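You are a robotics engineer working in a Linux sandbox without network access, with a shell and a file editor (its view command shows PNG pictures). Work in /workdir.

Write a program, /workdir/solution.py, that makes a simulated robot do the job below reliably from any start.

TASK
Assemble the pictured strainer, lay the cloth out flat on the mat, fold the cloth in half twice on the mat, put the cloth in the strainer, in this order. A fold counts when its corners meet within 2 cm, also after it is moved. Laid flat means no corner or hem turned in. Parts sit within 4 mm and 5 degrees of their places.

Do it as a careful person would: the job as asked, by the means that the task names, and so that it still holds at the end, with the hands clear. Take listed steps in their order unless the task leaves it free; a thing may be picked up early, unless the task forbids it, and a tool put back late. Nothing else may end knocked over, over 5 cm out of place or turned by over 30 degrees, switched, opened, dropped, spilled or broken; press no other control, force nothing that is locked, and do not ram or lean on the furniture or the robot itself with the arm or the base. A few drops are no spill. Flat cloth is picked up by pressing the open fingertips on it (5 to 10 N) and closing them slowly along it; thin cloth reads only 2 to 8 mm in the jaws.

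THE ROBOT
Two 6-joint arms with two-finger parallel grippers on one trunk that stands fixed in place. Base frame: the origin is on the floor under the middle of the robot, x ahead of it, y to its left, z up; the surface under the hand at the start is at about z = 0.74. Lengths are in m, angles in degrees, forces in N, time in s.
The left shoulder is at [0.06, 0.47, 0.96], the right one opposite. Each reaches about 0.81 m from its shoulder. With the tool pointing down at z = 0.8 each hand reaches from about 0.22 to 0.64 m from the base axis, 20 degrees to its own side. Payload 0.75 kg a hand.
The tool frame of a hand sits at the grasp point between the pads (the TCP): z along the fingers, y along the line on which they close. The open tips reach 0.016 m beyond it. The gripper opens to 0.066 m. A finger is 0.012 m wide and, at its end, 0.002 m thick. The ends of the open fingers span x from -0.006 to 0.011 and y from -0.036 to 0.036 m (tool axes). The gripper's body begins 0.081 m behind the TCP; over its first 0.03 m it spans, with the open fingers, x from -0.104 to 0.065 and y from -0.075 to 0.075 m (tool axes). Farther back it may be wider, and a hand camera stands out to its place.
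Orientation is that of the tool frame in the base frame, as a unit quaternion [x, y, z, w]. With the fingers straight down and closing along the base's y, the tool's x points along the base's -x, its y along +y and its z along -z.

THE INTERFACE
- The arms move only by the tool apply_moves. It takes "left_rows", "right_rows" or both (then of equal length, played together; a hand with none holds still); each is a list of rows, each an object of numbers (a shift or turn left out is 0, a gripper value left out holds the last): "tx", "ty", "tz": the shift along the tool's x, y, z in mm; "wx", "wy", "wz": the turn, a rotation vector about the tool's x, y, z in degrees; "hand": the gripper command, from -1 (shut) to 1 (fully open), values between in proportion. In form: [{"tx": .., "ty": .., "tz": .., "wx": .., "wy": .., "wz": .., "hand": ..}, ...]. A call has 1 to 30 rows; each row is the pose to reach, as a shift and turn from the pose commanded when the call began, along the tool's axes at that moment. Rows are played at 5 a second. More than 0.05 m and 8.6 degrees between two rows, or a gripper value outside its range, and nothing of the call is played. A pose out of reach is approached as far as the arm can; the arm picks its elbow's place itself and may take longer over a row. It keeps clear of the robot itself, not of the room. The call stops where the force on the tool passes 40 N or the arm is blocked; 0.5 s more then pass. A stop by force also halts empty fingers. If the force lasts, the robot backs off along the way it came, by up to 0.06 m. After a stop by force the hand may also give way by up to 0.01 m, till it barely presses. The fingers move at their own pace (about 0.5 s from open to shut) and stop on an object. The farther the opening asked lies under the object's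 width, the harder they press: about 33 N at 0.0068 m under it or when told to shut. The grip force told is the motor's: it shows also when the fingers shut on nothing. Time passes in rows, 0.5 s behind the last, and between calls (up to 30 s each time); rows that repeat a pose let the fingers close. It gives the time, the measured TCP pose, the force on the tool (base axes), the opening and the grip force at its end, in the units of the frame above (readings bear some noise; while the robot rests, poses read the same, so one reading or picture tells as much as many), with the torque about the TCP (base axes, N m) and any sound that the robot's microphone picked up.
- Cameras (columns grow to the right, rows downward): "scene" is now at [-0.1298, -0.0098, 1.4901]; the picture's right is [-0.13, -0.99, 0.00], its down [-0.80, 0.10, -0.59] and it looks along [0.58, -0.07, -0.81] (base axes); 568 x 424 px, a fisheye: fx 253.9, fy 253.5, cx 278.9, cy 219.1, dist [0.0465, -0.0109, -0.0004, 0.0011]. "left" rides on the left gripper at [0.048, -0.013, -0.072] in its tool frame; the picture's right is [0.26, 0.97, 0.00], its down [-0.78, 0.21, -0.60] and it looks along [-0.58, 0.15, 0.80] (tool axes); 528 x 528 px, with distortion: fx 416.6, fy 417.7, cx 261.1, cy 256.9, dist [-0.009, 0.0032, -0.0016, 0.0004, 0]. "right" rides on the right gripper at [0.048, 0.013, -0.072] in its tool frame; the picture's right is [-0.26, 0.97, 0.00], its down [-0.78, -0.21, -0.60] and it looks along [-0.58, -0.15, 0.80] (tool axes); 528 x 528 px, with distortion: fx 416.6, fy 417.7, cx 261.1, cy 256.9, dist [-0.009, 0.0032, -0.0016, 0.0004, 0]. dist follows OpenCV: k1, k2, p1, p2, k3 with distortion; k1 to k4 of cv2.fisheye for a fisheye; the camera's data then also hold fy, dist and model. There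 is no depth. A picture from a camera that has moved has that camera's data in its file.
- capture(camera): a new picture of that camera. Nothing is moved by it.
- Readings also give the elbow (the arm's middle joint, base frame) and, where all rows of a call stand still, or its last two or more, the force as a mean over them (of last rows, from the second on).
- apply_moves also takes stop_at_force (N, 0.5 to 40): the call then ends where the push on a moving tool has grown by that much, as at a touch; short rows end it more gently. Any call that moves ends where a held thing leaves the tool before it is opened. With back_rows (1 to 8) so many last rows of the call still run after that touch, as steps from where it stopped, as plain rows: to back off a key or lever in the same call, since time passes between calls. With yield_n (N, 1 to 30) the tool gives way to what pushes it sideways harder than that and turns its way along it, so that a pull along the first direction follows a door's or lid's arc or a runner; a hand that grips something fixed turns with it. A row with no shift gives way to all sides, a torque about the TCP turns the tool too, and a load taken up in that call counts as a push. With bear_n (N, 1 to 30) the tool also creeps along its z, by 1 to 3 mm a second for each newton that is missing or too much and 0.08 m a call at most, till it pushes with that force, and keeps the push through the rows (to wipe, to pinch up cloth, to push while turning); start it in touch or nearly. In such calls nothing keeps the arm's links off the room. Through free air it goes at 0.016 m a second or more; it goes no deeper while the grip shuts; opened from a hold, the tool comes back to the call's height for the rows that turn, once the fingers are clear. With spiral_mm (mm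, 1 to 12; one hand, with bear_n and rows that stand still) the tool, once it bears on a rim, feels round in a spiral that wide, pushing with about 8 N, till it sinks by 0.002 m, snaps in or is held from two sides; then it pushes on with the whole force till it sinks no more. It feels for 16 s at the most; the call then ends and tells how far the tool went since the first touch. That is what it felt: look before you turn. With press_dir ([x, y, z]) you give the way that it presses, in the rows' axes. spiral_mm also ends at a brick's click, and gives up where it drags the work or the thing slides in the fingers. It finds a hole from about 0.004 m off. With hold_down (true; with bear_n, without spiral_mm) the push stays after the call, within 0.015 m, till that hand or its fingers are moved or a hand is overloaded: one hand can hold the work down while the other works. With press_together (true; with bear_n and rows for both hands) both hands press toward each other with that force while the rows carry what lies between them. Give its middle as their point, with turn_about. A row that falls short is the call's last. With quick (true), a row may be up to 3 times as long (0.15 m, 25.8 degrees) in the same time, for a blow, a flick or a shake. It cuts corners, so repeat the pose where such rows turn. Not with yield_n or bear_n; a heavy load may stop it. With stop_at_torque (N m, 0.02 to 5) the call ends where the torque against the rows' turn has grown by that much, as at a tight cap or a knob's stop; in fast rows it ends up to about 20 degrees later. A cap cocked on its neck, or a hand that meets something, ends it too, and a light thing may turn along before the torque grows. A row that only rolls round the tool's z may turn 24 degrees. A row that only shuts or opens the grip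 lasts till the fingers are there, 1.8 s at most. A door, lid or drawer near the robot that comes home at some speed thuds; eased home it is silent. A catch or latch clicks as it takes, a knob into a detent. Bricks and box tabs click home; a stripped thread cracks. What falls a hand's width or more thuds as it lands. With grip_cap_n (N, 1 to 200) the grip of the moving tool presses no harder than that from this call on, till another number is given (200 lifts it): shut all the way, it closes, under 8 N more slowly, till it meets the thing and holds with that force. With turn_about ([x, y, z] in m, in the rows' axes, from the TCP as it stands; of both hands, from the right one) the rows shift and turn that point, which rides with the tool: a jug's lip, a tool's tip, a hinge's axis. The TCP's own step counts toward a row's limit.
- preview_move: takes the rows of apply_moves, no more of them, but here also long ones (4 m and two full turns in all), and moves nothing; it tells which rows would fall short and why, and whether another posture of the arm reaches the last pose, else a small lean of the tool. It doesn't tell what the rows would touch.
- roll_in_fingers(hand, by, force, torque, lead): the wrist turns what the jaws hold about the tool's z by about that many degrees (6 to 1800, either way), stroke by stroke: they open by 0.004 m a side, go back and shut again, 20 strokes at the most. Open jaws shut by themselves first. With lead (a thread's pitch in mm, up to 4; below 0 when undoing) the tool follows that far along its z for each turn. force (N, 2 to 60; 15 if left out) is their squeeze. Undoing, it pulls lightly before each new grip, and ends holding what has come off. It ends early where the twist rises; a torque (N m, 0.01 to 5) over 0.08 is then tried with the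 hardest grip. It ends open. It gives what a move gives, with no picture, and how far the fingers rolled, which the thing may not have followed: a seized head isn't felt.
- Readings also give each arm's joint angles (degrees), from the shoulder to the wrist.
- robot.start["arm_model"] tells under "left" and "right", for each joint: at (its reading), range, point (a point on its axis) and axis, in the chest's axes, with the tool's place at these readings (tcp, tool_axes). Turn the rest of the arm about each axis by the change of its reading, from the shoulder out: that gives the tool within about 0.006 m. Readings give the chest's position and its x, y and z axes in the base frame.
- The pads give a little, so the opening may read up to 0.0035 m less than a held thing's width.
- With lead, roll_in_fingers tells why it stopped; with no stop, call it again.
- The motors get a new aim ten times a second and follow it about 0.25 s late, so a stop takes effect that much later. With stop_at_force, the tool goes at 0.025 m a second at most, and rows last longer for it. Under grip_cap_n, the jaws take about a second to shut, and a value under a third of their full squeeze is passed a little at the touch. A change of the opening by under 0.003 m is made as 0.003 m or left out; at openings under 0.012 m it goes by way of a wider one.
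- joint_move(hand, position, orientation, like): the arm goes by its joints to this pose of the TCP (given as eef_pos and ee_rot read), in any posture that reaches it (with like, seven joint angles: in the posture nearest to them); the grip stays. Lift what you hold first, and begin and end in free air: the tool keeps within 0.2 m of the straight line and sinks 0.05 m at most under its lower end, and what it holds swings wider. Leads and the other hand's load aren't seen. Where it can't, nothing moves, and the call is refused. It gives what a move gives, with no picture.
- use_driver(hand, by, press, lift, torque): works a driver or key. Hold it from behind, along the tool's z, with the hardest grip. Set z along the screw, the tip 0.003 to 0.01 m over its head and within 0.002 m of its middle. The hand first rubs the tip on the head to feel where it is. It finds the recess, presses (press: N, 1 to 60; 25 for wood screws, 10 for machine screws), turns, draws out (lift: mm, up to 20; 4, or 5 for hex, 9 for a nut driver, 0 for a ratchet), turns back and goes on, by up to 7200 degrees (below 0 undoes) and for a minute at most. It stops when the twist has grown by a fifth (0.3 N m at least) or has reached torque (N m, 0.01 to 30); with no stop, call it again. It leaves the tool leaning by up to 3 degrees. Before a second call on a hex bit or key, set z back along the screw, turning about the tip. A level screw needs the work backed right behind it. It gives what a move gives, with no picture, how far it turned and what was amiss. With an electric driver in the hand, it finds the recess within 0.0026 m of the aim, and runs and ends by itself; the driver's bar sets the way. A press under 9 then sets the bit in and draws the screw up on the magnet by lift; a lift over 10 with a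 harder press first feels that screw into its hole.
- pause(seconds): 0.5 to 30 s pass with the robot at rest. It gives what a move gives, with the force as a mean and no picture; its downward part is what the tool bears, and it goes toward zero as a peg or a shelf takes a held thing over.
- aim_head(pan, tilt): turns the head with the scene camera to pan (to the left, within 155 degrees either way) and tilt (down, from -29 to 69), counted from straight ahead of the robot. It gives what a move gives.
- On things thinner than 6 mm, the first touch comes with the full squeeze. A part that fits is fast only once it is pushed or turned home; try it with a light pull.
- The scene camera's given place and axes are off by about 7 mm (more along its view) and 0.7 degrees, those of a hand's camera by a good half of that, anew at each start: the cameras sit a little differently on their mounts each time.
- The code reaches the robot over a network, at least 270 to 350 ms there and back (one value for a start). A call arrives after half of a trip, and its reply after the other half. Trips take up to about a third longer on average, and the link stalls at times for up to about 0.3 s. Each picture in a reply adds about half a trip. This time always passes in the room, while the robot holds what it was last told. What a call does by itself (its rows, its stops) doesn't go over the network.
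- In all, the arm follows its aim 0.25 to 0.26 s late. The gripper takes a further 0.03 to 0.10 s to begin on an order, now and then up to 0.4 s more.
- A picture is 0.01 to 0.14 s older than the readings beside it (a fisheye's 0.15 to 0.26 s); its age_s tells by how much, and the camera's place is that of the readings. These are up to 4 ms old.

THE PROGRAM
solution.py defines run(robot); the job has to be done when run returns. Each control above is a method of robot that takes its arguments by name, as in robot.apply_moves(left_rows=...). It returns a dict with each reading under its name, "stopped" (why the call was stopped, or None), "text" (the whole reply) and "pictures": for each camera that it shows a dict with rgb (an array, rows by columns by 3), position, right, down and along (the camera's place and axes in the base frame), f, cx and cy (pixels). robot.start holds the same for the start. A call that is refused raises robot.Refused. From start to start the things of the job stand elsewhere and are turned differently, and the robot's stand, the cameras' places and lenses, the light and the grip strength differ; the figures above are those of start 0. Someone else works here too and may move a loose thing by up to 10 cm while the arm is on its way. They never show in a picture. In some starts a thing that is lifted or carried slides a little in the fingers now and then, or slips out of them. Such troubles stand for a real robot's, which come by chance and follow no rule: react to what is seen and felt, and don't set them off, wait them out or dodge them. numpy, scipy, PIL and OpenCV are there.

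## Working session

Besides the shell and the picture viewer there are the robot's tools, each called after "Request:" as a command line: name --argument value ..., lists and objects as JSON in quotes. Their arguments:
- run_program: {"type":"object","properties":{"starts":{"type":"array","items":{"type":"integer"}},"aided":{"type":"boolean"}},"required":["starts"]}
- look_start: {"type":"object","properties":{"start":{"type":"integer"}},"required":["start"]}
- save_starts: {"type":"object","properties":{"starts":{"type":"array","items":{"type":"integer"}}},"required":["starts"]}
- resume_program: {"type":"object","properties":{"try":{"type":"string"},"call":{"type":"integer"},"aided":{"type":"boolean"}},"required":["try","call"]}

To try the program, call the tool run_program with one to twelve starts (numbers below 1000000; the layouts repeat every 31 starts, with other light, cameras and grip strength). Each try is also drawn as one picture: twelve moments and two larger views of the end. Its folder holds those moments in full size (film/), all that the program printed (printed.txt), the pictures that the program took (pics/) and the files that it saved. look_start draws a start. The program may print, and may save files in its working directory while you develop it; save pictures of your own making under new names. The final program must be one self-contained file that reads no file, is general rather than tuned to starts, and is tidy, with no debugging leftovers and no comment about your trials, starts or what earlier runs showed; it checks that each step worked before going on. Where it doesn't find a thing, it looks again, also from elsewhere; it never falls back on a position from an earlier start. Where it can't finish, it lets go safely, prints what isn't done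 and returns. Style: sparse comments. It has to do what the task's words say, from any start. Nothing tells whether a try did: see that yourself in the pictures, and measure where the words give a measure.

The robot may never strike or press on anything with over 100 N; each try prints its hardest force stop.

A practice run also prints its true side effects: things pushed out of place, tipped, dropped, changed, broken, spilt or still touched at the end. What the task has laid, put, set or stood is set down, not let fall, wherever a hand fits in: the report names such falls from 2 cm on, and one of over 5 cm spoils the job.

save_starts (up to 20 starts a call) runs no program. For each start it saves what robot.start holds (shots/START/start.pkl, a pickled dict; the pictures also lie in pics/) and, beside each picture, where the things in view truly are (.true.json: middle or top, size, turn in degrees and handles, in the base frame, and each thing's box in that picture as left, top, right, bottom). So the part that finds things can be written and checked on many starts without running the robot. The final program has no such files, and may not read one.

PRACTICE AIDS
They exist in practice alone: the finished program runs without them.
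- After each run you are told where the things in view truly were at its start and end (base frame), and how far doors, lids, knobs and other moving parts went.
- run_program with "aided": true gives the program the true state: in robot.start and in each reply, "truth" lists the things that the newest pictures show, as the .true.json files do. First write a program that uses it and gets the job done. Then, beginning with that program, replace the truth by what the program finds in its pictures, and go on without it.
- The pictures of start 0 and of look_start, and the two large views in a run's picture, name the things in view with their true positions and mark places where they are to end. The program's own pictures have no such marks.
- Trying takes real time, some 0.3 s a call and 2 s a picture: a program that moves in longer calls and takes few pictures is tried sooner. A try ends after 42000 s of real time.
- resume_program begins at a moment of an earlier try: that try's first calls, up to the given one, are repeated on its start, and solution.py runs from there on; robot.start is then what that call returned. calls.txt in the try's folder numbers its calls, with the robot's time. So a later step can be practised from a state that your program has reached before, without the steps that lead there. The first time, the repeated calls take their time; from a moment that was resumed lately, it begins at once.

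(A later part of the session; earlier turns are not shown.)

```bash
cd /workdir && cat exp/e7.py | sed -n '/def variant/,/^def run/p'; for r in 023 024; do for d in runs/${r}_start*; do echo "== $d"; awk '/FOLD1/{f=1} f' $d/dbg.txt | grep -E "pressed|pinched|gathered|lifted|FOLD2" | head -6 | sed 's/array//g; s/most \([0-9]*\)/most \1/' | cut -c1-230; done; done 2>/dev/null | head -130
```

```text
def variant(k):
    return dict(inset=(0.052, 0.04)[k % 2], two_opening=(0.05, 0.06)[k // 2 % 2])


def run(robot):
== runs/023_start0
[187 399s p25] pressed [('left', ([ 1.9, -2.7,  2.4, -0.7, -0.4,  0.3]), [0.2, 1.8, 7.8], ([-1. ,  0. , -0.1]), 4)]
[188 407s p25] pinched [('left', 0.0031, ([ 1.4, -0.4,  2.6]))] [60]
[188 407s p25] gathered open 0.43 gaps [([-2, -243, -7], 1), ([2, -232, -10], 6)] most 243 [[321, -93, 6], [320, -96, 1], [322, 147, 8], [320, 139, 16]]
[192 414s p26] lifted open 0.09 gaps [([-2, -9, 26], 27), ([-9, -24, 21], 36)] most 39 [[337, -106, 36], [348, -102, 27], [350, -93, 1], [346, -82, 15]]
[199 427s p29] FOLD2 open 0.26 gaps [([-6, 1, 15], 17), ([-22, -18, 23], 24)] most 36 [[323, -36, 24], [331, -47, 17], [337, -48, 2], [345, -18, 1]]
[205 441s p29] pressed [('right', ([ 1.1,  0.7,  2.4,  0.4, -0.3, -0.1]), [0.0, -0.8, 18.9], ([-0.8,  0.6,  0. ]), 0)]
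== runs/023_start1
[109 242s p17] pressed [('left', ([ 0.4,  0.1,  1.9, -0.2, -0. , -0. ]), [-0.6, 0.1, 17.2], ([-1.,  0.,  0.]), 0)]
[110 249s p17] pinched [('left', 0.0033, ([1.6, 0.8, 2.3]))] [60]
[110 249s p17] gathered open 0.44 gaps [([-19, -245, -1], 2), ([0, -214, 3], 17)] most 245 [[339, 100, 3], [329, -121, 17], [319, -145, 2], [330, 93, 14]]
[114 257s p18] lifted open 0.09 gaps [([-11, -16, -5], 30), ([5, -34, 27], 61)] most 43 [[352, -175, 35], [352, -206, 61], [341, -191, 30], [347, -172, 34]]
[121 270s p21] FOLD2 open 0.27 gaps [([-6, -11, 9], 10), ([11, 24, 20], 22)] most 33 [[331, -135, 1], [337, -118, 22], [325, -146, 10], [326, -142, 2]]
[127 284s p21] pressed [('right', ([ 0.9, -0.6,  3.9,  0.3, -0.2, -0.1]), [1.8, 1.8, 17.1], ([ 0.7, -0.7,  0. ]), 0)]
== runs/023_start2
[181 363s p23] pressed [('left', ([-0.3, -0.7,  1.9, -0.2,  0. , -0.3]), [-0.2, 0.4, 13.5], ([-1., -0.,  0.]), 0)]
[182 366s p23] pinched [('left', 0.0076, ([-0.6,  1.4,  2.1]))] [60]
[182 366s p23] gathered open 0.43 gaps [([11, -246, 1], 2), ([17, -224, 3], 6)] most 246 [[330, -147, 2], [331, -138, 6], [314, 86, 3], [319, 99, 1]]
[186 374s p24] lifted open 0.14 gaps [([-32, -159, -5], -3), ([39, -8, 11], 28)] most 165 [[380, -203, -3], [372, -196, 28], [332, -188, 17], [412, -43, 2]]
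[197 391s p29] FOLD2 open 0.25 gaps [([-6, -177, 2], 3), ([27, 1, 10], 14)] most 177 [[402, -200, 3], [356, -131, 14], [329, -132, 4], [408, -23, 1]]
[206 407s p31] pressed [('left', ([-0.2,  0.3, -0. , -0.1,  0.2, -0.2]), [0.2, -1.7, 12.2], ([-0.7,  0.7,  0. ]), 0)]
== runs/023_start3
[208 441s p26] pressed [('left', ([ 0.9, -1.6,  1.4, -0.5,  0.3,  0.1]), [-0.2, 0.9, 11.7], ([-1. , -0. , -0.1]), 7)]
[209 444s p26] pinched [('left', 0.0027, ([-0.1,  2. ,  1.3]))] [60]
[215 452s p26] pressed [('left', ([ 0.9, -2.8,  1.8, -1. ,  0.2,  0.4]), [1.1, -0.3, 8.2], ([-1. , -0. , -0.1]), 7)]
[216 460s p26] pinched [('left', 0.0036, ([ 0.5, -1.2,  1.9]))] [66]
[216 460s p26] gathered open 0.37 gaps [([11, -216, -11], 13), ([10, -181, -21], 2)] most 216 [[333, -97, 13], [346, -69, 2], [322, 120, 24], [336, 112, 23]]
[220 467s p27] lifted open 0.11 gaps [([15, -43, 2], 41), ([1, -24, 38], 77)] most 50 [[346, -119, 41], [350, -104, 77], [331, -76, 39], [349, -80, 39]]
== runs/023_start4
[129 284s p18] pressed [('left', ([ 1.1, -1.2,  1.4, -0.3, -0.1, -0.2]), [-0.1, -1.5, 14.2], ([-1., -0.,  0.]), 0)]
[130 286s p18] pinched [('left', 0.0029, ([0. , 1.8, 1.7]))] [60]
[135 292s p18] pressed [('left', ([ 0.8, -1.5,  1.7, -0.4, -0.3,  0. ]), [-0.3, 0.4, 11.3], ([-1., -0.,  0.]), 0)]
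[136 296s p18] pinched [('left', 0.0034, ([-0.9,  0.6,  1.4]))] [66]
[136 296s p18] gathered open 0.36 gaps [([4, -213, -4], 2), ([11, -162, 18], 19)] most 213 [[323, 83, 6], [325, -100, 19], [328, -130, 2], [314, 62, 1]]
[140 304s p19] lifted open 0.12 gaps [([-3, -19, 17], 47), ([-3, -11, 30], 77)] most 52 [[346, -185, 30], [336, -207, 77], [343, -204, 47], [339, -196, 47]]
== runs/023_start5
[166 404s p20] pressed [('left', ([ 0.2, -0.9,  1.8, -0.6,  0.4,  0.3]), [-1.1, 3.0, 13.0], ([-1. , -0. , -0.1]), 4)]
[167 407s p20] pinched [('left', 0.0086, ([-1. , -2.2,  1.7]))] [60]
[167 407s p20] gathered open 0.42 gaps [([5, -221, 3], 13), ([5, -213, 7], 14)] most 221 [[308, 130, 10], [308, 128, 7], [313, -90, 13], [313, -86, 14]]
[171 414s p21] lifted open 0.09 gaps [([-12, -38, 22], 47), ([-7, -31, 24], 50)] most 46 [[340, -57, 25], [344, -65, 26], [328, -95, 47], [337, -96, 50]]
[178 428s p24] FOLD2 open 0.27 gaps [([6, 15, 21], 23), ([-6, 27, 16], 17)] most 34 [[319, -38, 2], [336, -47, 1], [325, -23, 23], [330, -20, 17]]
[184 442s p24] pressed [('right', ([ 0.6,  1.9,  3.1,  0.4, -0.2,  0. ]), [-0.2, -1.5, 16.0], ([ 0.7, -0.7,  0. ]), 0)]
== runs/023_start6
[99 206s p14] pressed [('left', ([ 0.7, -0.5,  1.7,  0.1, -0.3, -0.3]), [0.0, -0.8, 13.2], ([-1., -0.,  0.]), 0)]
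[100 208s p14] pinched [('left', 0.005, ([-0.1,  0.4,  6.2]))] [60]
[100 208s p14] gathered open 0.41 gaps [([2, -220, -1], 1), ([12, -219, -3], 7)] most 235 [[320, 142, 10], [332, -76, 7], [320, -93, 1], [319, 127, 2]]
[104 216s p15] lifted open 0.11 gaps [([0, -17, 6], 30), ([-8, -12, 26], 37)] most 29 [[362, -107, 11], [354, -119, 37], [360, -124, 30], [360, -107, 24]]
[111 229s p18] FOLD2 open 0.27 gaps [([-8, -1, 11], 12), ([-10, 25, 9], 10)] most 28 [[347, -72, 1], [337, -47, 10], [333, -52, 12], [341, -50, 1]]
[116 242s p18] pressed [('right', ([ 1. ,  0.6,  2.3,  0.2, -0.4, -0.2]), [-0.5, -1.6, 17.5], ([-0.8,  0.6,  0. ]), 0)]
== runs/023_start7
[170 378s p25] pressed [('left', ([-0.9, -1.2,  0.9, -0. ,  0.1,  0.2]), [-1.6, 2.7, 10.6], ([-1.,  0.,  0.]), 0)]
[171 381s p25] pinched [('left', 0.0087, ([-3.6,  1.9,  1.7]))] [60]
[171 381s p25] gathered open 0.44 gaps [([10, -241, 5], 7), ([6, -232, 7], 8)] most 241 [[306, 140, 2], [313, -92, 8], [316, -101, 7], [307, 140, 1]]
[175 388s p26] lifted open 0.14 gaps [([-15, -21, -6], 13), ([-57, -115, 32], 33)] most 139 [[347, -77, 19], [351, -97, 33], [332, -98, 13], [408, 18, 1]]
[182 402s p29] FOLD2 open 0.25 gaps [([-18, -37, 0], 1), ([-79, -81, 16], 17)] most 141 [[339, -35, 1], [336, -47, 17], [321, -72, 1], [415, 34, 1]]
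[188 416s p29] pressed [('right', ([ 2.3,  1.4,  4. ,  0. , -0.7,  0.4]), [-1.6, -1.9, 17.3], ([-0.9,  0.5,  0. ]), 0)]
== runs/023_start8
[135 304s p19] pressed [('left', ([ 0.9, -1.3,  1.8, -0.3, -0.6,  0. ]), [2.8, -3.2, 13.6], ([-1.,  0.,  0.]), 0)]
[136 307s p19] pinched [('left', 0.0084, ([-0. ,  0.4,  2.1]))] [60]
[136 307s p19] gathered open 0.44 gaps [([-9, -236, 0], 1), ([-12, -231, -6], 1)] most 236 [[312, 148, 1], [302, -86, 1], [304, -88, 1], [313, 146, 7]]
[140 314s p20] lifted open 0.17 gaps [([-40, -109, 27], 28), ([73, -70, -10], 1)] most 176 [[385, 14, 1], [424, -158, 1], [344, -95, 28], [352, -88, 11]]
[147 327s p23] FOLD2 open 0.27 gaps [([-57, -76, 10], 11), ([80, -51, -6], 1)] most 139 [[390, 24, 1], [418, -113, 1], [333, -52, 11], [338, -62, 7]]
[154 342s p23] pressed [('right', ([ 2. ,  2.5,  6.1,  0.8, -0.5,  0. ]), [-2.1, -1.1, 20.1], ([-0.9,  0.4,  0. ]), 0)]
== runs/023_start9
== runs/024_start0
[108 230s p15] pressed [('left', ([ 1.8, -2.5,  3.8, -0.9,  0.3,  0.8]), [0.4, 0.8, 13.4], ([-0.9, -0. , -0.4]), 24), ('right', ([ 2. , -0.9,  0.8,  0.1, -0.2,  0.1]), [-3.0, -0.9, 12.1], ([-1. , -0. ,  0.1]), 4)]
[109 246s p15] pinched [('left', 0.0044, ([ 1.1, -1.6,  3.8])), ('right', 0.006, ([ 1.4, -2.7,  1.5]))] [50, 50]
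[114 253s p15] pressed [('left', ([ 1.4, -2.3,  3.9, -0.8,  0.5,  0.5]), [-0.4, 3.5, 10.6], ([-0.9, -0. , -0.4]), 24), ('right', ([ 0.4,  0. ,  1.4,  0.1, -0.4, -0.1]), [-2.6, -1.9, 6.9], ([-1. , -0. ,  0.1]), 4)]
[115 255s p15] pinched [('left', 0.0036, ([ 0.5, -1.4,  3.8])), ('right', 0.0034, ([-0.7, -1.9,  1.5]))] [38, 38]
[115 255s p15] gathered open 0.43 gaps [([-22, 247, 1], 2), ([-8, 224, 0], 1)] most 247 [[342, -126, 1], [327, -111, 1], [319, 121, 2], [319, 113, 1]]
[118 264s p15] lifted open 0.09 gaps [([16, 32, 4], 33), ([9, 8, -21], 29)] most 36 [[305, 99, 29], [308, 112, 50], [321, 131, 33], [317, 120, 29]]
== runs/024_start1
[152 320s p24] pressed [('left', ([ 0.3,  0.1,  1. , -0. , -0.5, -0.2]), [0.2, -1.5, 10.8], ([-1. , -0. ,  0.2]), 11), ('right', ([ 0.6,  2.6,  4.1,  0.9,  0. , -0.4]), [0.5, -0.3, 12.3], ([-1. , -0. , -0.3]), 15)]
[153 323s p24] pinched [('left', 0.0078, ([0.2, 0.8, 1.4])), ('right', 0.0089, ([0.6, 1.2, 4.3]))] [50, 50]
[159 331s p24] pressed [('left', ([ 3.3, -0.8,  1.4,  0.1, -0.6, -0.4]), [-5.1, 3.0, 12.2], ([-1. , -0. ,  0.2]), 11), ('right', ([-0.2,  2.2,  4.1,  0.7,  0.5, -0.5]), [-1.3, -5.4, 6.3], ([-1. , -0. , -0.3]), 15)]
[160 334s p24] pinched [('left', 0.0081, ([ 3. , -0.8,  1.6])), ('right', 0.0089, ([-1.2,  2. ,  4.1]))] [38, 38]
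[160 334s p24] gathered open 0.45 gaps [([-10, -243, 8], 9), ([-2, -229, 4], 8)] most 243 [[322, 95, 1], [314, -146, 8], [311, -148, 9], [317, 83, 4]]
[163 344s p24] lifted open 0.11 gaps [([33, -85, 36], 33), ([32, 58, -44], 1)] most 98 [[274, -13, -3], [320, -39, 1], [307, -98, 33], [288, -97, 45]]
== runs/024_start10
[126 258s p18] pressed [('left', ([ 0.3, -3.1,  3.1, -0.9,  0.5,  0.6]), [-0.7, 0.5, 13.1], ([-0.9,  0. , -0.4]), 24), ('right', ([ 0.1,  0.3,  1.4,  0.2, -0.1,  0.3]), [0.3, 1.7, 10.7], ([-1. ,  0. ,  0.1]), 4)]
[127 265s p18] pinched [('left', 0.0095, ([-0.1, -1.8,  3.3])), ('right', 0.0038, ([ 0.5, -2.7,  1.7]))] [60, 60]
[133 273s p18] pressed [('left', ([-0.6, -2. ,  3.4, -1. ,  0.6,  0.7]), [1.2, 0.9, 8.4], ([-0.9,  0. , -0.4]), 24), ('right', ([ 0.5, -0.3,  1.6, -0.1, -0.1, -0.2]), [0.1, -0.1, 8.1], ([-1. ,  0. ,  0.1]), 4)]
[134 280s p18] pinched [('left', 0.0095, ([-1. , -1.5,  3.4])), ('right', 0.0032, ([-0. , -1.2,  1.8]))] [48, 48]
[134 280s p18] gathered open 0.42 gaps [([10, 229, 4], 15), ([8, 239, 0], 4)] most 241 [[325, 130, 15], [315, -99, 11], [316, -111, 4], [324, 128, 4]]
[137 289s p18] lifted open 0.1 gaps [([36, -29, -11], 35), ([31, 0, 0], 1)] most 97 [[322, 108, 35], [286, 137, 46], [292, 59, 1], [323, 59, 1]]
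== runs/024_start11
[100 208s p12] pressed [('left', ([ 0.5, -1. ,  0.1,  0.2, -0.2, -0.1]), [0.2, 0.3, 10.9], ([-1. , -0. ,  0.1]), 4), ('right', ([-0.1,  4.2,  4.5,  1. ,  0.3, -0.3]), [1.9, 1.3, 11.5], ([-0.9, -0. , -0.4]), 24)]
[101 216s p12] pinched [('left', 0.0082, ([-0.1, -0. ,  0.7])), ('right', 0.0042, ([-0.5,  3.2,  4.7]))] [60, 60]
[107 223s p12] pressed [('left', ([ 0.4, -0.4,  0.5, -0. , -0.5, -0.3]), [0.4, -1.9, 6.5], ([-1. , -0. ,  0.1]), 4), ('right', ([-0.3,  2.1,  4.4,  0.7,  0.6, -0.5]), [-0.4, -1.1, 12.5], ([-0.9, -0. , -0.4]), 24)]
[108 225s p12] pinched [('left', 0.0086, ([-0.4,  1.3,  0.4])), ('right', 0.0087, ([-0.8,  1.3,  4.2]))] [48, 48]
[108 225s p12] gathered open 0.43 gaps [([13, -241, -9], 1), ([8, -227, -4], 3)] most 241 [[307, 104, 10], [318, -126, 3], [320, -137, 1], [310, 101, 7]]
[111 234s p12] lifted open 0.12 gaps [([42, 82, -41], 1), ([18, -94, 29], 31)] most 110 [[277, -97, 42], [307, -89, 31], [319, -15, 1], [289, 5, 2]]
== runs/024_start2
[144 306s p17] pressed [('left', ([ 1. ,  0.1,  0.9, -0.1, -0.3, -0.2]), [-2.5, 2.5, 8.8], ([-1. , -0. ,  0.1]), 7), ('right', ([ 1.1,  2.8,  3.3,  0.8,  0.4, -0.7]), [0.3, 0.4, 14.8], ([-0.9, -0. , -0.3]), 19)]
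[145 323s p17] pinched [('left', 0.0086, ([-0.6,  0.3,  1.4])), ('right', 0.004, ([0.8, 2. , 3.3]))] [60, 60]
[151 331s p17] pressed [('left', ([-0. ,  0.6,  1.1,  0. , -0.3,  0.1]), [0.3, -2.4, 9.4], ([-1. , -0. ,  0.1]), 7), ('right', ([ 1.1,  0.6,  3.1,  0.7,  0.3, -0.7]), [0.6, -2.4, 12.3], ([-0.9, -0. , -0.3]), 19)]
[152 333s p17] pinched [('left', 0.0076, ([-0.1,  0.9,  1.4])), ('right', 0.0036, ([0.2, 0.1, 3.4]))] [48, 48]
[152 333s p17] gathered open 0.43 gaps [([-3, -223, 3], 5), ([-7, -212, 6], 7)] most 223 [[310, -122, 5], [306, -113, 7], [313, 101, 2], [313, 99, 1]]
[155 342s p17] lifted open 0.08 gaps [([13, 5, -28], 17), ([3, -22, 16], 57)] most 50 [[318, -90, 17], [310, -120, 57], [305, -95, 45], [307, -98, 41]]
== runs/024_start4
[234 510s p23] pressed [('left', ([ 1. ,  0.3,  1.6, -0.4, -0.1,  0.4]), [0.3, 1.2, 9.5], ([-1.,  0.,  0.]), 0), ('right', ([ 0.1,  2.3,  3.1,  0.9,  0.5, -0.6]), [-0.3, -1.9, 10.9], ([-0.9,  0. , -0.5]), 28)]
[235 514s p23] pinched [('left', 0.0035, ([-0.8,  2.8,  1.8])), ('right', 0.0034, ([-0.8,  1.4,  3.4]))] [50, 50]
[235 514s p23] gathered open 0.44 gaps [([-9, -248, 8], 9), ([-4, -220, 0], 1)] most 248 [[310, -119, 9], [308, 111, 1], [318, 129, 1], [305, -109, 1]]
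[238 523s p23] lifted open 0.1 gaps [([8, 1, -8], 18), ([5, 4, -25], 24)] most 40 [[311, -70, 18], [290, -86, 49], [303, -71, 26], [295, -82, 24]]
[247 543s p26] FOLD2 open 0.26 gaps [([-5, 18, -4], 1), ([-19, 7, 5], 8)] most 41 [[298, -59, 1], [324, -91, 3], [303, -77, 5], [305, -84, 8]]
[254 559s p26] pressed [('right', ([ 0.9,  1.4,  2.8,  0.3, -0.5, -0.2]), [0.4, -1.2, 8.9], ([ 0.6, -0.8,  0. ]), 0)]
== runs/024_start5
[188 435s p21] pressed [('left', ([-1.2, -1.7,  3.7, -0.9,  0.6,  0.6]), [-0.4, 1.4, 14.2], ([-0.9, -0. , -0.5]), 28), ('right', ([ 1. ,  1.8,  2.4,  0.5, -0.7,  0.1]), [-0.4, -1.1, 10.9], ([-1., -0.,  0.]), 0)]
[189 443s p21] pinched [('left', 0.0026, ([-1.6, -1.7,  3.5])), ('right', 0.0038, ([-0.9,  0.6,  2.6]))] [50, 50]
[189 443s p21] gathered open 0.45 gaps [([-42, 240, -3], 1), ([-36, 252, -7], 3)] most 255 [[351, -128, 10], [356, -116, 4], [314, 124, 3], [314, 124, 1]]
[192 452s p21] lifted open 0.12 gaps [([50, -52, -33], 1), ([52, 44, 25], 32)] most 79 [[265, 75, 7], [284, 113, 34], [316, 120, 32], [335, 61, 1]]
[201 472s p24] FOLD2 open 0.29 gaps [([-42, -52, 2], 5), ([35, 75, -12], 1)] most 83 [[274, 42, 13], [315, 110, 3], [308, 116, 1], [273, 59, 5]]
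[207 486s p24] pressed [('right', ([ 0.5, -0.2,  0.7,  0.2, -0.2,  0.1]), [-0.4, -2.3, 3.1], ([-0.4, -0.9,  0. ]), 0)]
== runs/024_start6
[142 302s p16] pressed [('left', ([-0.1, -1.9,  3.4, -0.6,  0.3,  0.4]), [-0.6, 4.1, 10.9], ([-0.9,  0. , -0.3]), 19), ('right', ([ 1.5, -0.3,  0.6,  0.1, -0.3,  0.2]), [2.2, 1.2, 13.2], ([-1. ,  0. ,  0.1]), 7)]
[143 315s p16] pinched [('left', 0.0044, ([-0.3, -2. ,  3.7])), ('right', 0.0042, ([0.1, 0.5, 0.7]))] [60, 60]
[143 315s p16] gathered open 0.42 gaps [([-18, 219, 10], 11), ([22, 193, 5], 6)] most 219 [[307, 95, 11], [337, 93, 6], [326, -124, 1], [315, -101, 1]]
[146 324s p16] lifted open 0.07 gaps [([7, 17, 24], 50), ([13, -35, -11], 48)] most 38 [[310, 131, 50], [315, 96, 48], [304, 114, 26], [302, 131, 59]]
[154 341s p19] FOLD2 open 0.27 gaps [([14, 7, -1], 2), ([-37, -18, 0], 1)] most 41 [[360, 144, 2], [346, 131, 1], [346, 137, 3], [382, 149, 1]]
[162 360s p19] pressed [('right', ([ 1.5,  1.9,  3. ,  0.5, -0.1, -0.4]), [-0.8, -3.1, 6.9], ([-0.8, -0.6, -0.3]), 15)]
== runs/024_start7
[130 270s p18] pressed [('left', ([-1.7, -3.1,  2.6, -0.5,  0.5,  0.4]), [-1.8, 5.1, 10.4], ([-1. ,  0. , -0.3]), 15), ('right', ([ 1.7,  0. ,  1.3, -0.2, -0.7,  0.5]), [-1.4, 0.2, 14.9], ([-1. ,  0. ,  0.2]), 11)]
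[131 277s p18] pinched [('left', 0.0042, ([-2.6, -2.2,  2.6])), ('right', 0.0033, ([ 0.8, -3.2,  1.6]))] [60, 60]
[131 277s p18] gathered open 0.42 gaps [([5, 236, 0], 1), ([8, 216, 3], 10)] most 236 [[301, -103, 7], [308, -108, 1], [313, 128, 1], [309, 113, 10]]
[134 286s p18] lifted open 0.08 gaps [([4, 9, -2], 28), ([29, 0, 7], 50)] most 37 [[287, 134, 43], [291, 115, 30], [295, 124, 28], [316, 134, 50]]
[143 305s p21] FOLD2 open 0.27 gaps [([-2, 11, 0], 3), ([5, 3, -6], 1)] most 27 [[327, 117, 7], [316, 98, 3], [314, 109, 3], [332, 120, 1]]
[149 323s p21] pressed [('right', ([ 0.1,  1.1,  2.9,  0.2, -0.4,  0.3]), [-2.8, -3.9, 9.3], ([-0.5, -0.9,  0. ]), 0)]
== runs/024_start8
```

```bash
cd /workdir && cp -r src src_v025 && cat dry3.py && cat sumr.py && cat mont.py
```

```text
"""dry3.py [steps]: plans every cloth step kinematically on made-up outlines, for each place of the mat"""
import sys,os,pickle,time,numpy as np,cv2,replay,traceback
os.environ['DBGLOG']='/tmp/dbg.txt'
m=replay.module(); rows=[0]; worst={}
def play(rig,paths,widths=None,forces=None,**o):
    for i in range(len(next(iter(paths.values())))):
        for arm,p in paths.items():
            worst['jump']=max(worst.get('jump',0),np.abs(p[i]-arm.goal).max()); arm.goal=arm.q=arm.aim=p[i]; arm.width=0.002
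        g=m.arm_gap({a:a.q for a in rig.arms}); worst['gap']=min(worst.get('gap',1),g)
        if g<0.003: worst[traceback.extract_stack()[-3].name+str(traceback.extract_stack()[-3].lineno)]=g
    rows[0]+=len(p); return True
def sync(rig,arm,q): arm.goal=arm.q=arm.aim=q; arm.lost=False
def stretch(w,width):
    w.through(w.line(m.at([0.48,w.place[1]],1.01),TAUT[0])); return TAUT[0]
TAUT=[0.33]; m.Laundry.stretch=stretch; m.DBG['draw']=None
m.Rig.play=play; m.Rig.sync=sync; m.Rig.rest=lambda *a:None; m.Rig.settle=lambda *a:True; m.Rig.look=lambda rig,arm=None:None; m.last_force=lambda a:0
Real=m.Sight
def made(poly):
    s=Real.__new__(Real); poly=np.array(poly,float); s.plan=plan=m.Plan(m.at(poly.mean(0),m.MAT_TOP+0.001),0.3,0.3,0.001)
    mask=np.zeros(plan.shape,np.uint8); cv2.fillPoly(mask,[np.int32(np.round(plan.cell(poly)[:,::-1]))],1); s.mask=mask>0
    s.outline=plan.place(cv2.findContours(mask,0,1)[0][0][:,0,::-1]); s.points=plan.points[s.mask]; s.maps=[]
    s.area=s.mask.sum()*1e-6/m.SIDE**2; s.found=s.whole=True; s.middle=s.points.mean(0); s.shading=lambda p:0.02; s.unlike_corner=lambda *a:0.5; s.seen=np.ones(plan.shape,np.uint8); return s
def setup(my):
    st=pickle.load(open('state/6.pkl','rb'))[1]; rig=m.Rig.__new__(m.Rig); rig.stopped=None; rig.holding=[]
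    rig.left,rig.right=rig.arms=m.Arm.__new__(m.Arm),m.Arm.__new__(m.Arm)
    for arm,name in zip(rig.arms,('left','right')):
        arm.lens=(np.array([417.,417.]),np.array([261.,257.])); arm.__dict__.update(st['arms'][name])
    d=np.array([0,my-st['mat'][1,3],0]); return m.Laundry(rig,m.shifted(st['mat'],d),m.shifted(st['sieve'],d))
def rect(c,hx,hy,a=0): return [(c+m.spin(a)@[x,y,0])[:2] for x,y in ((-hx,hy),(-hx,-hy),(hx,-hy),(hx,hy))]
if __name__=='__main__':
  for my in (-0.05,0,0.05,0.1):
    w=setup(my); p=w.place; nxt=[None]; m.Sight=lambda *a,**k:nxt[0]
    def corner(k):
        def f():
            way=np.array([0,1.,0]); sd=np.cross(m.UP,way); tip=np.array([0.42,min(my,-.01)+k,0])
            nxt[0]=made([q[:2] for q in(tip,tip+(way+sd)*.08,tip+way*.3,tip+(way-sd)*.08)])
            w.look(np.array([0.6,my+0.33,0.74])); return w.open_out(made([(0.68,my+0.38),(0.58,my+0.39),(0.55,my+0.3),(0.57,my+0.25),(0.6,my+0.23),(0.66,my+0.27)]),int(k*100)%3)
        return f
    def hem(poly):
        s=made(poly); w.look(s.middle); return w.lay_by_corners(s,s.pairs()[:3])
    def var(f,**k):
        def g(): m.VARIANT.update(k); return f()
        return g
    one=lambda:(w.look(p),w.fold_once(made(rect(p,.135,.135,2))))[1]
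    def two():
        c=w.strip; w.look(c,.17); return w.fold_again(made(rect(c,.072,.135,2)))
    def stow(real=True):
        def f():
            m.VARIANT['way']=-45 if real else 45*w.side; w.folded=m.at([w.strip[0],max(.01,my-.08)],m.MAT_TOP); w.look(w.folded,.14); r=w.stow(made(rect(w.folded,.069,.069,2)),w.sieve[:3,3]+m.UP*m.MESH_HEIGHT if real else m.at([.4,my+.04*w.side],m.MAT_TOP),3 if w.side>0 else 2); w.look(w.sieve[:3,3],.13); return r
        return f
    def sq(k):
        def f():
            q=np.array(rect(p,.135,.135,2)); q[2:,1]+=0.02*(1-2*k); w.look(p); return w.square_up(made(q),k)
        return f
    def pat():
        c=m.at([w.strip[0],max(.015,my-.04)],m.MAT_TOP); w.look(c,.14); return w.pat(made(rect(c,.069,.069,2)))
    def only(poly,k):
        s=made(poly); w.look(s.middle); return w.lay_by_corners(s,[q for q in s.pairs() if (q[1].place+q[2].place)[0]*k>2*k*s.middle[0]+.1])
    tri=lambda:hem([(0.30,my+0.2),(0.30,my-0.12),(0.385,my-0.173),(0.53,my+0.057)])
    steps=dict(corner=corner(0),corner2=corner(.04),tri=var(tri,hem=0,hem_release='back'),tri2=var(lambda:hem([(0.30,my+0.16),(0.30,my-0.16),(0.45,my-0.02)]),hem_release='low'),
        far=var(lambda:only(rect(p,.135,.135),1),hem=1,hem_release='plain'),near0=var(lambda:only(rect(p,.135,.135),-1),near=0),near1=var(lambda:only(rect(p,.135,.135),-1),near=1),
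        sq0=sq(0),sq1=sq(1),one=one,two=two,pat=pat,stow=stow(),mock=stow(False))
    out=[]
    for name,f in steps.items():
        m.Rig.mean=0
        if sys.argv[1:] and name not in sys.argv[1:]: continue
        TAUT[0]=0.25 if name=='tri2' else 0.33; rows[0]=0; worst.clear(); t=time.time(); m.dbg('=====',my,name)
        try: r=f()
        except m.Failed as e: r='FAILED '+str(e); m.dbg(traceback.format_exc()); w.rig.holding=[]
        if w.rig.holding: w.put_down()
        print(my,name,r,'rows',rows[0],'cpu %.1f'%(time.time()-t),{k:round(float(v),3) for k,v in worst.items()},flush=True)
"""sumr.py RUN [starts]: one line per cloth step"""
import sys,glob,re
import numpy as np
def detail(x):
    if float(x.split()[2])<0.75: return ''
    c=np.array(eval(re.search(r'(\[\[.*?\]\])',x)[1]),float); c=c[np.argsort((np.degrees(np.arctan2(*(c-c.mean(0))[:,1::-1].T))-90)%360)]
    n=np.linalg.norm; return ' [z %s sides %s shear %.1f]'%(' '.join('%d'%z for z in c[:,2]),' '.join('%d'%s for s in n(c-np.roll(c,-1,0),axis=1)),np.degrees((n(c[0]-c[2])-n(c[1]-c[3]))/382))
run=sys.argv[1]
ds=[f'runs/{run}_start{s}' for s in sys.argv[2:]] or sorted(glob.glob(f'runs/{run}_start*'),key=lambda d:int(d.split('start')[1]))
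for d in ds:
    L=open(d+'/dbg.txt').read().split('\n'); line=''
    print('==',d)
    for l in L:
        m=re.match(r'\[(\d+) (\d+)s p(\d+)\] (.*)',l)
        if not m: continue
        n,t,p,x=m.groups(); w=x.split()
        if w[0]=='STATE':
            if line: print(line)
            line=f"{n}/p{p} open {w[2]}"+detail(x)
        elif w[0]=='CORNER': line+=f" C{w[1][0]} off{w[-2]}"
        elif w[0]=='HEM': line+=f" H{w[1]}R{w[2]}"
        elif w[0]=='chosen': line+=' '+w[1]+'-'+w[2]
        elif w[0]=='hem': line+=' (%s %s %s)'%(w[1][:4],w[2][:3],re.search(r'\[(\d+, \d+)\]',x)[1])
        elif w[0]=='pinched': line+=' P'+'/'.join(str(round(float(v)*1000,1)) for v in re.findall(r"', ([\d.e-]+),",x))
        elif w[0]=='kite': line+=f" kite{w[2]}"
        elif w[0]=='tip': line+=' tip'+re.search(r'off (\d+) ([\d.]{3,4})',x)[0][3:]
        elif w[0]=='stretched': line+=f' str{w[1][:5]}>{w[2][:5]}'
        elif w[0]=='STEP': line+=' '+w[2][0]
        elif w[0]=='STOPPED': line+=' STOP:'+('arm' if 'other arm' in x else 'slip' if 'left the tool' in x else x[8:60])
        elif w[0] in('TROUBLE','NO'): line+=' !'+x[8:40]
        elif w[0]=='diagonal': line+=f' D{w[1]} {float(w[2])*1000:.0f}>{float(w[3])*1000:.0f}'
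        elif w[0]=='smooth' and w[1]=='False': line+=' unreachable'
        elif w[0]=='SQUARED': print(line); line=f'{n}/p{p} '+x[:17]+detail(x)
        elif w[0] in('FLAT','FOLD1','FOLD2','STOWED','MOVED','PATTED'): print(line); line=f'{n}/p{p} '+(x[:14] if w[0]=='FLAT' else re.sub(r'(most \d+).*',r'\1',x)+' z'+str([c[2] for c in eval(re.findall(r'(\[\[[-\d, \[\]]*\]\])',x)[-1])]))
    print(line)
import sys,cv2,numpy as np,os
def mont(files,out,cols=3,scale=1.0,rot=False):
    ims=[]
    for f in files:
        im=cv2.imread(f) if isinstance(f,str) else f
        if rot: im=cv2.rotate(im,cv2.ROTATE_180)
        if scale!=1: im=cv2.resize(im,None,fx=scale,fy=scale,interpolation=cv2.INTER_CUBIC if scale>1 else cv2.INTER_AREA)
        im=np.ascontiguousarray(im)
        if isinstance(f,str): cv2.putText(im,os.path.basename(f)[:-4],(4,14),0,0.5,(0,0,255),1)
        ims.append(im)
    H=max(i.shape[0] for i in ims);W=max(i.shape[1] for i in ims)
    rows=-(-len(ims)//cols)
    o=np.zeros((rows*H,cols*W,3),np.uint8)
    for k,i in enumerate(ims):
        o[k//cols*H:k//cols*H+i.shape[0],k%cols*W:k%cols*W+i.shape[1]]=i
    cv2.imwrite(out,o)
if __name__=='__main__':
    a=sys.argv[1:]
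    rot='-r' in a
    a=[x for x in a if x!='-r']
    mont(a[3:],a[0],int(a[1]),float(a[2]),rot)
```

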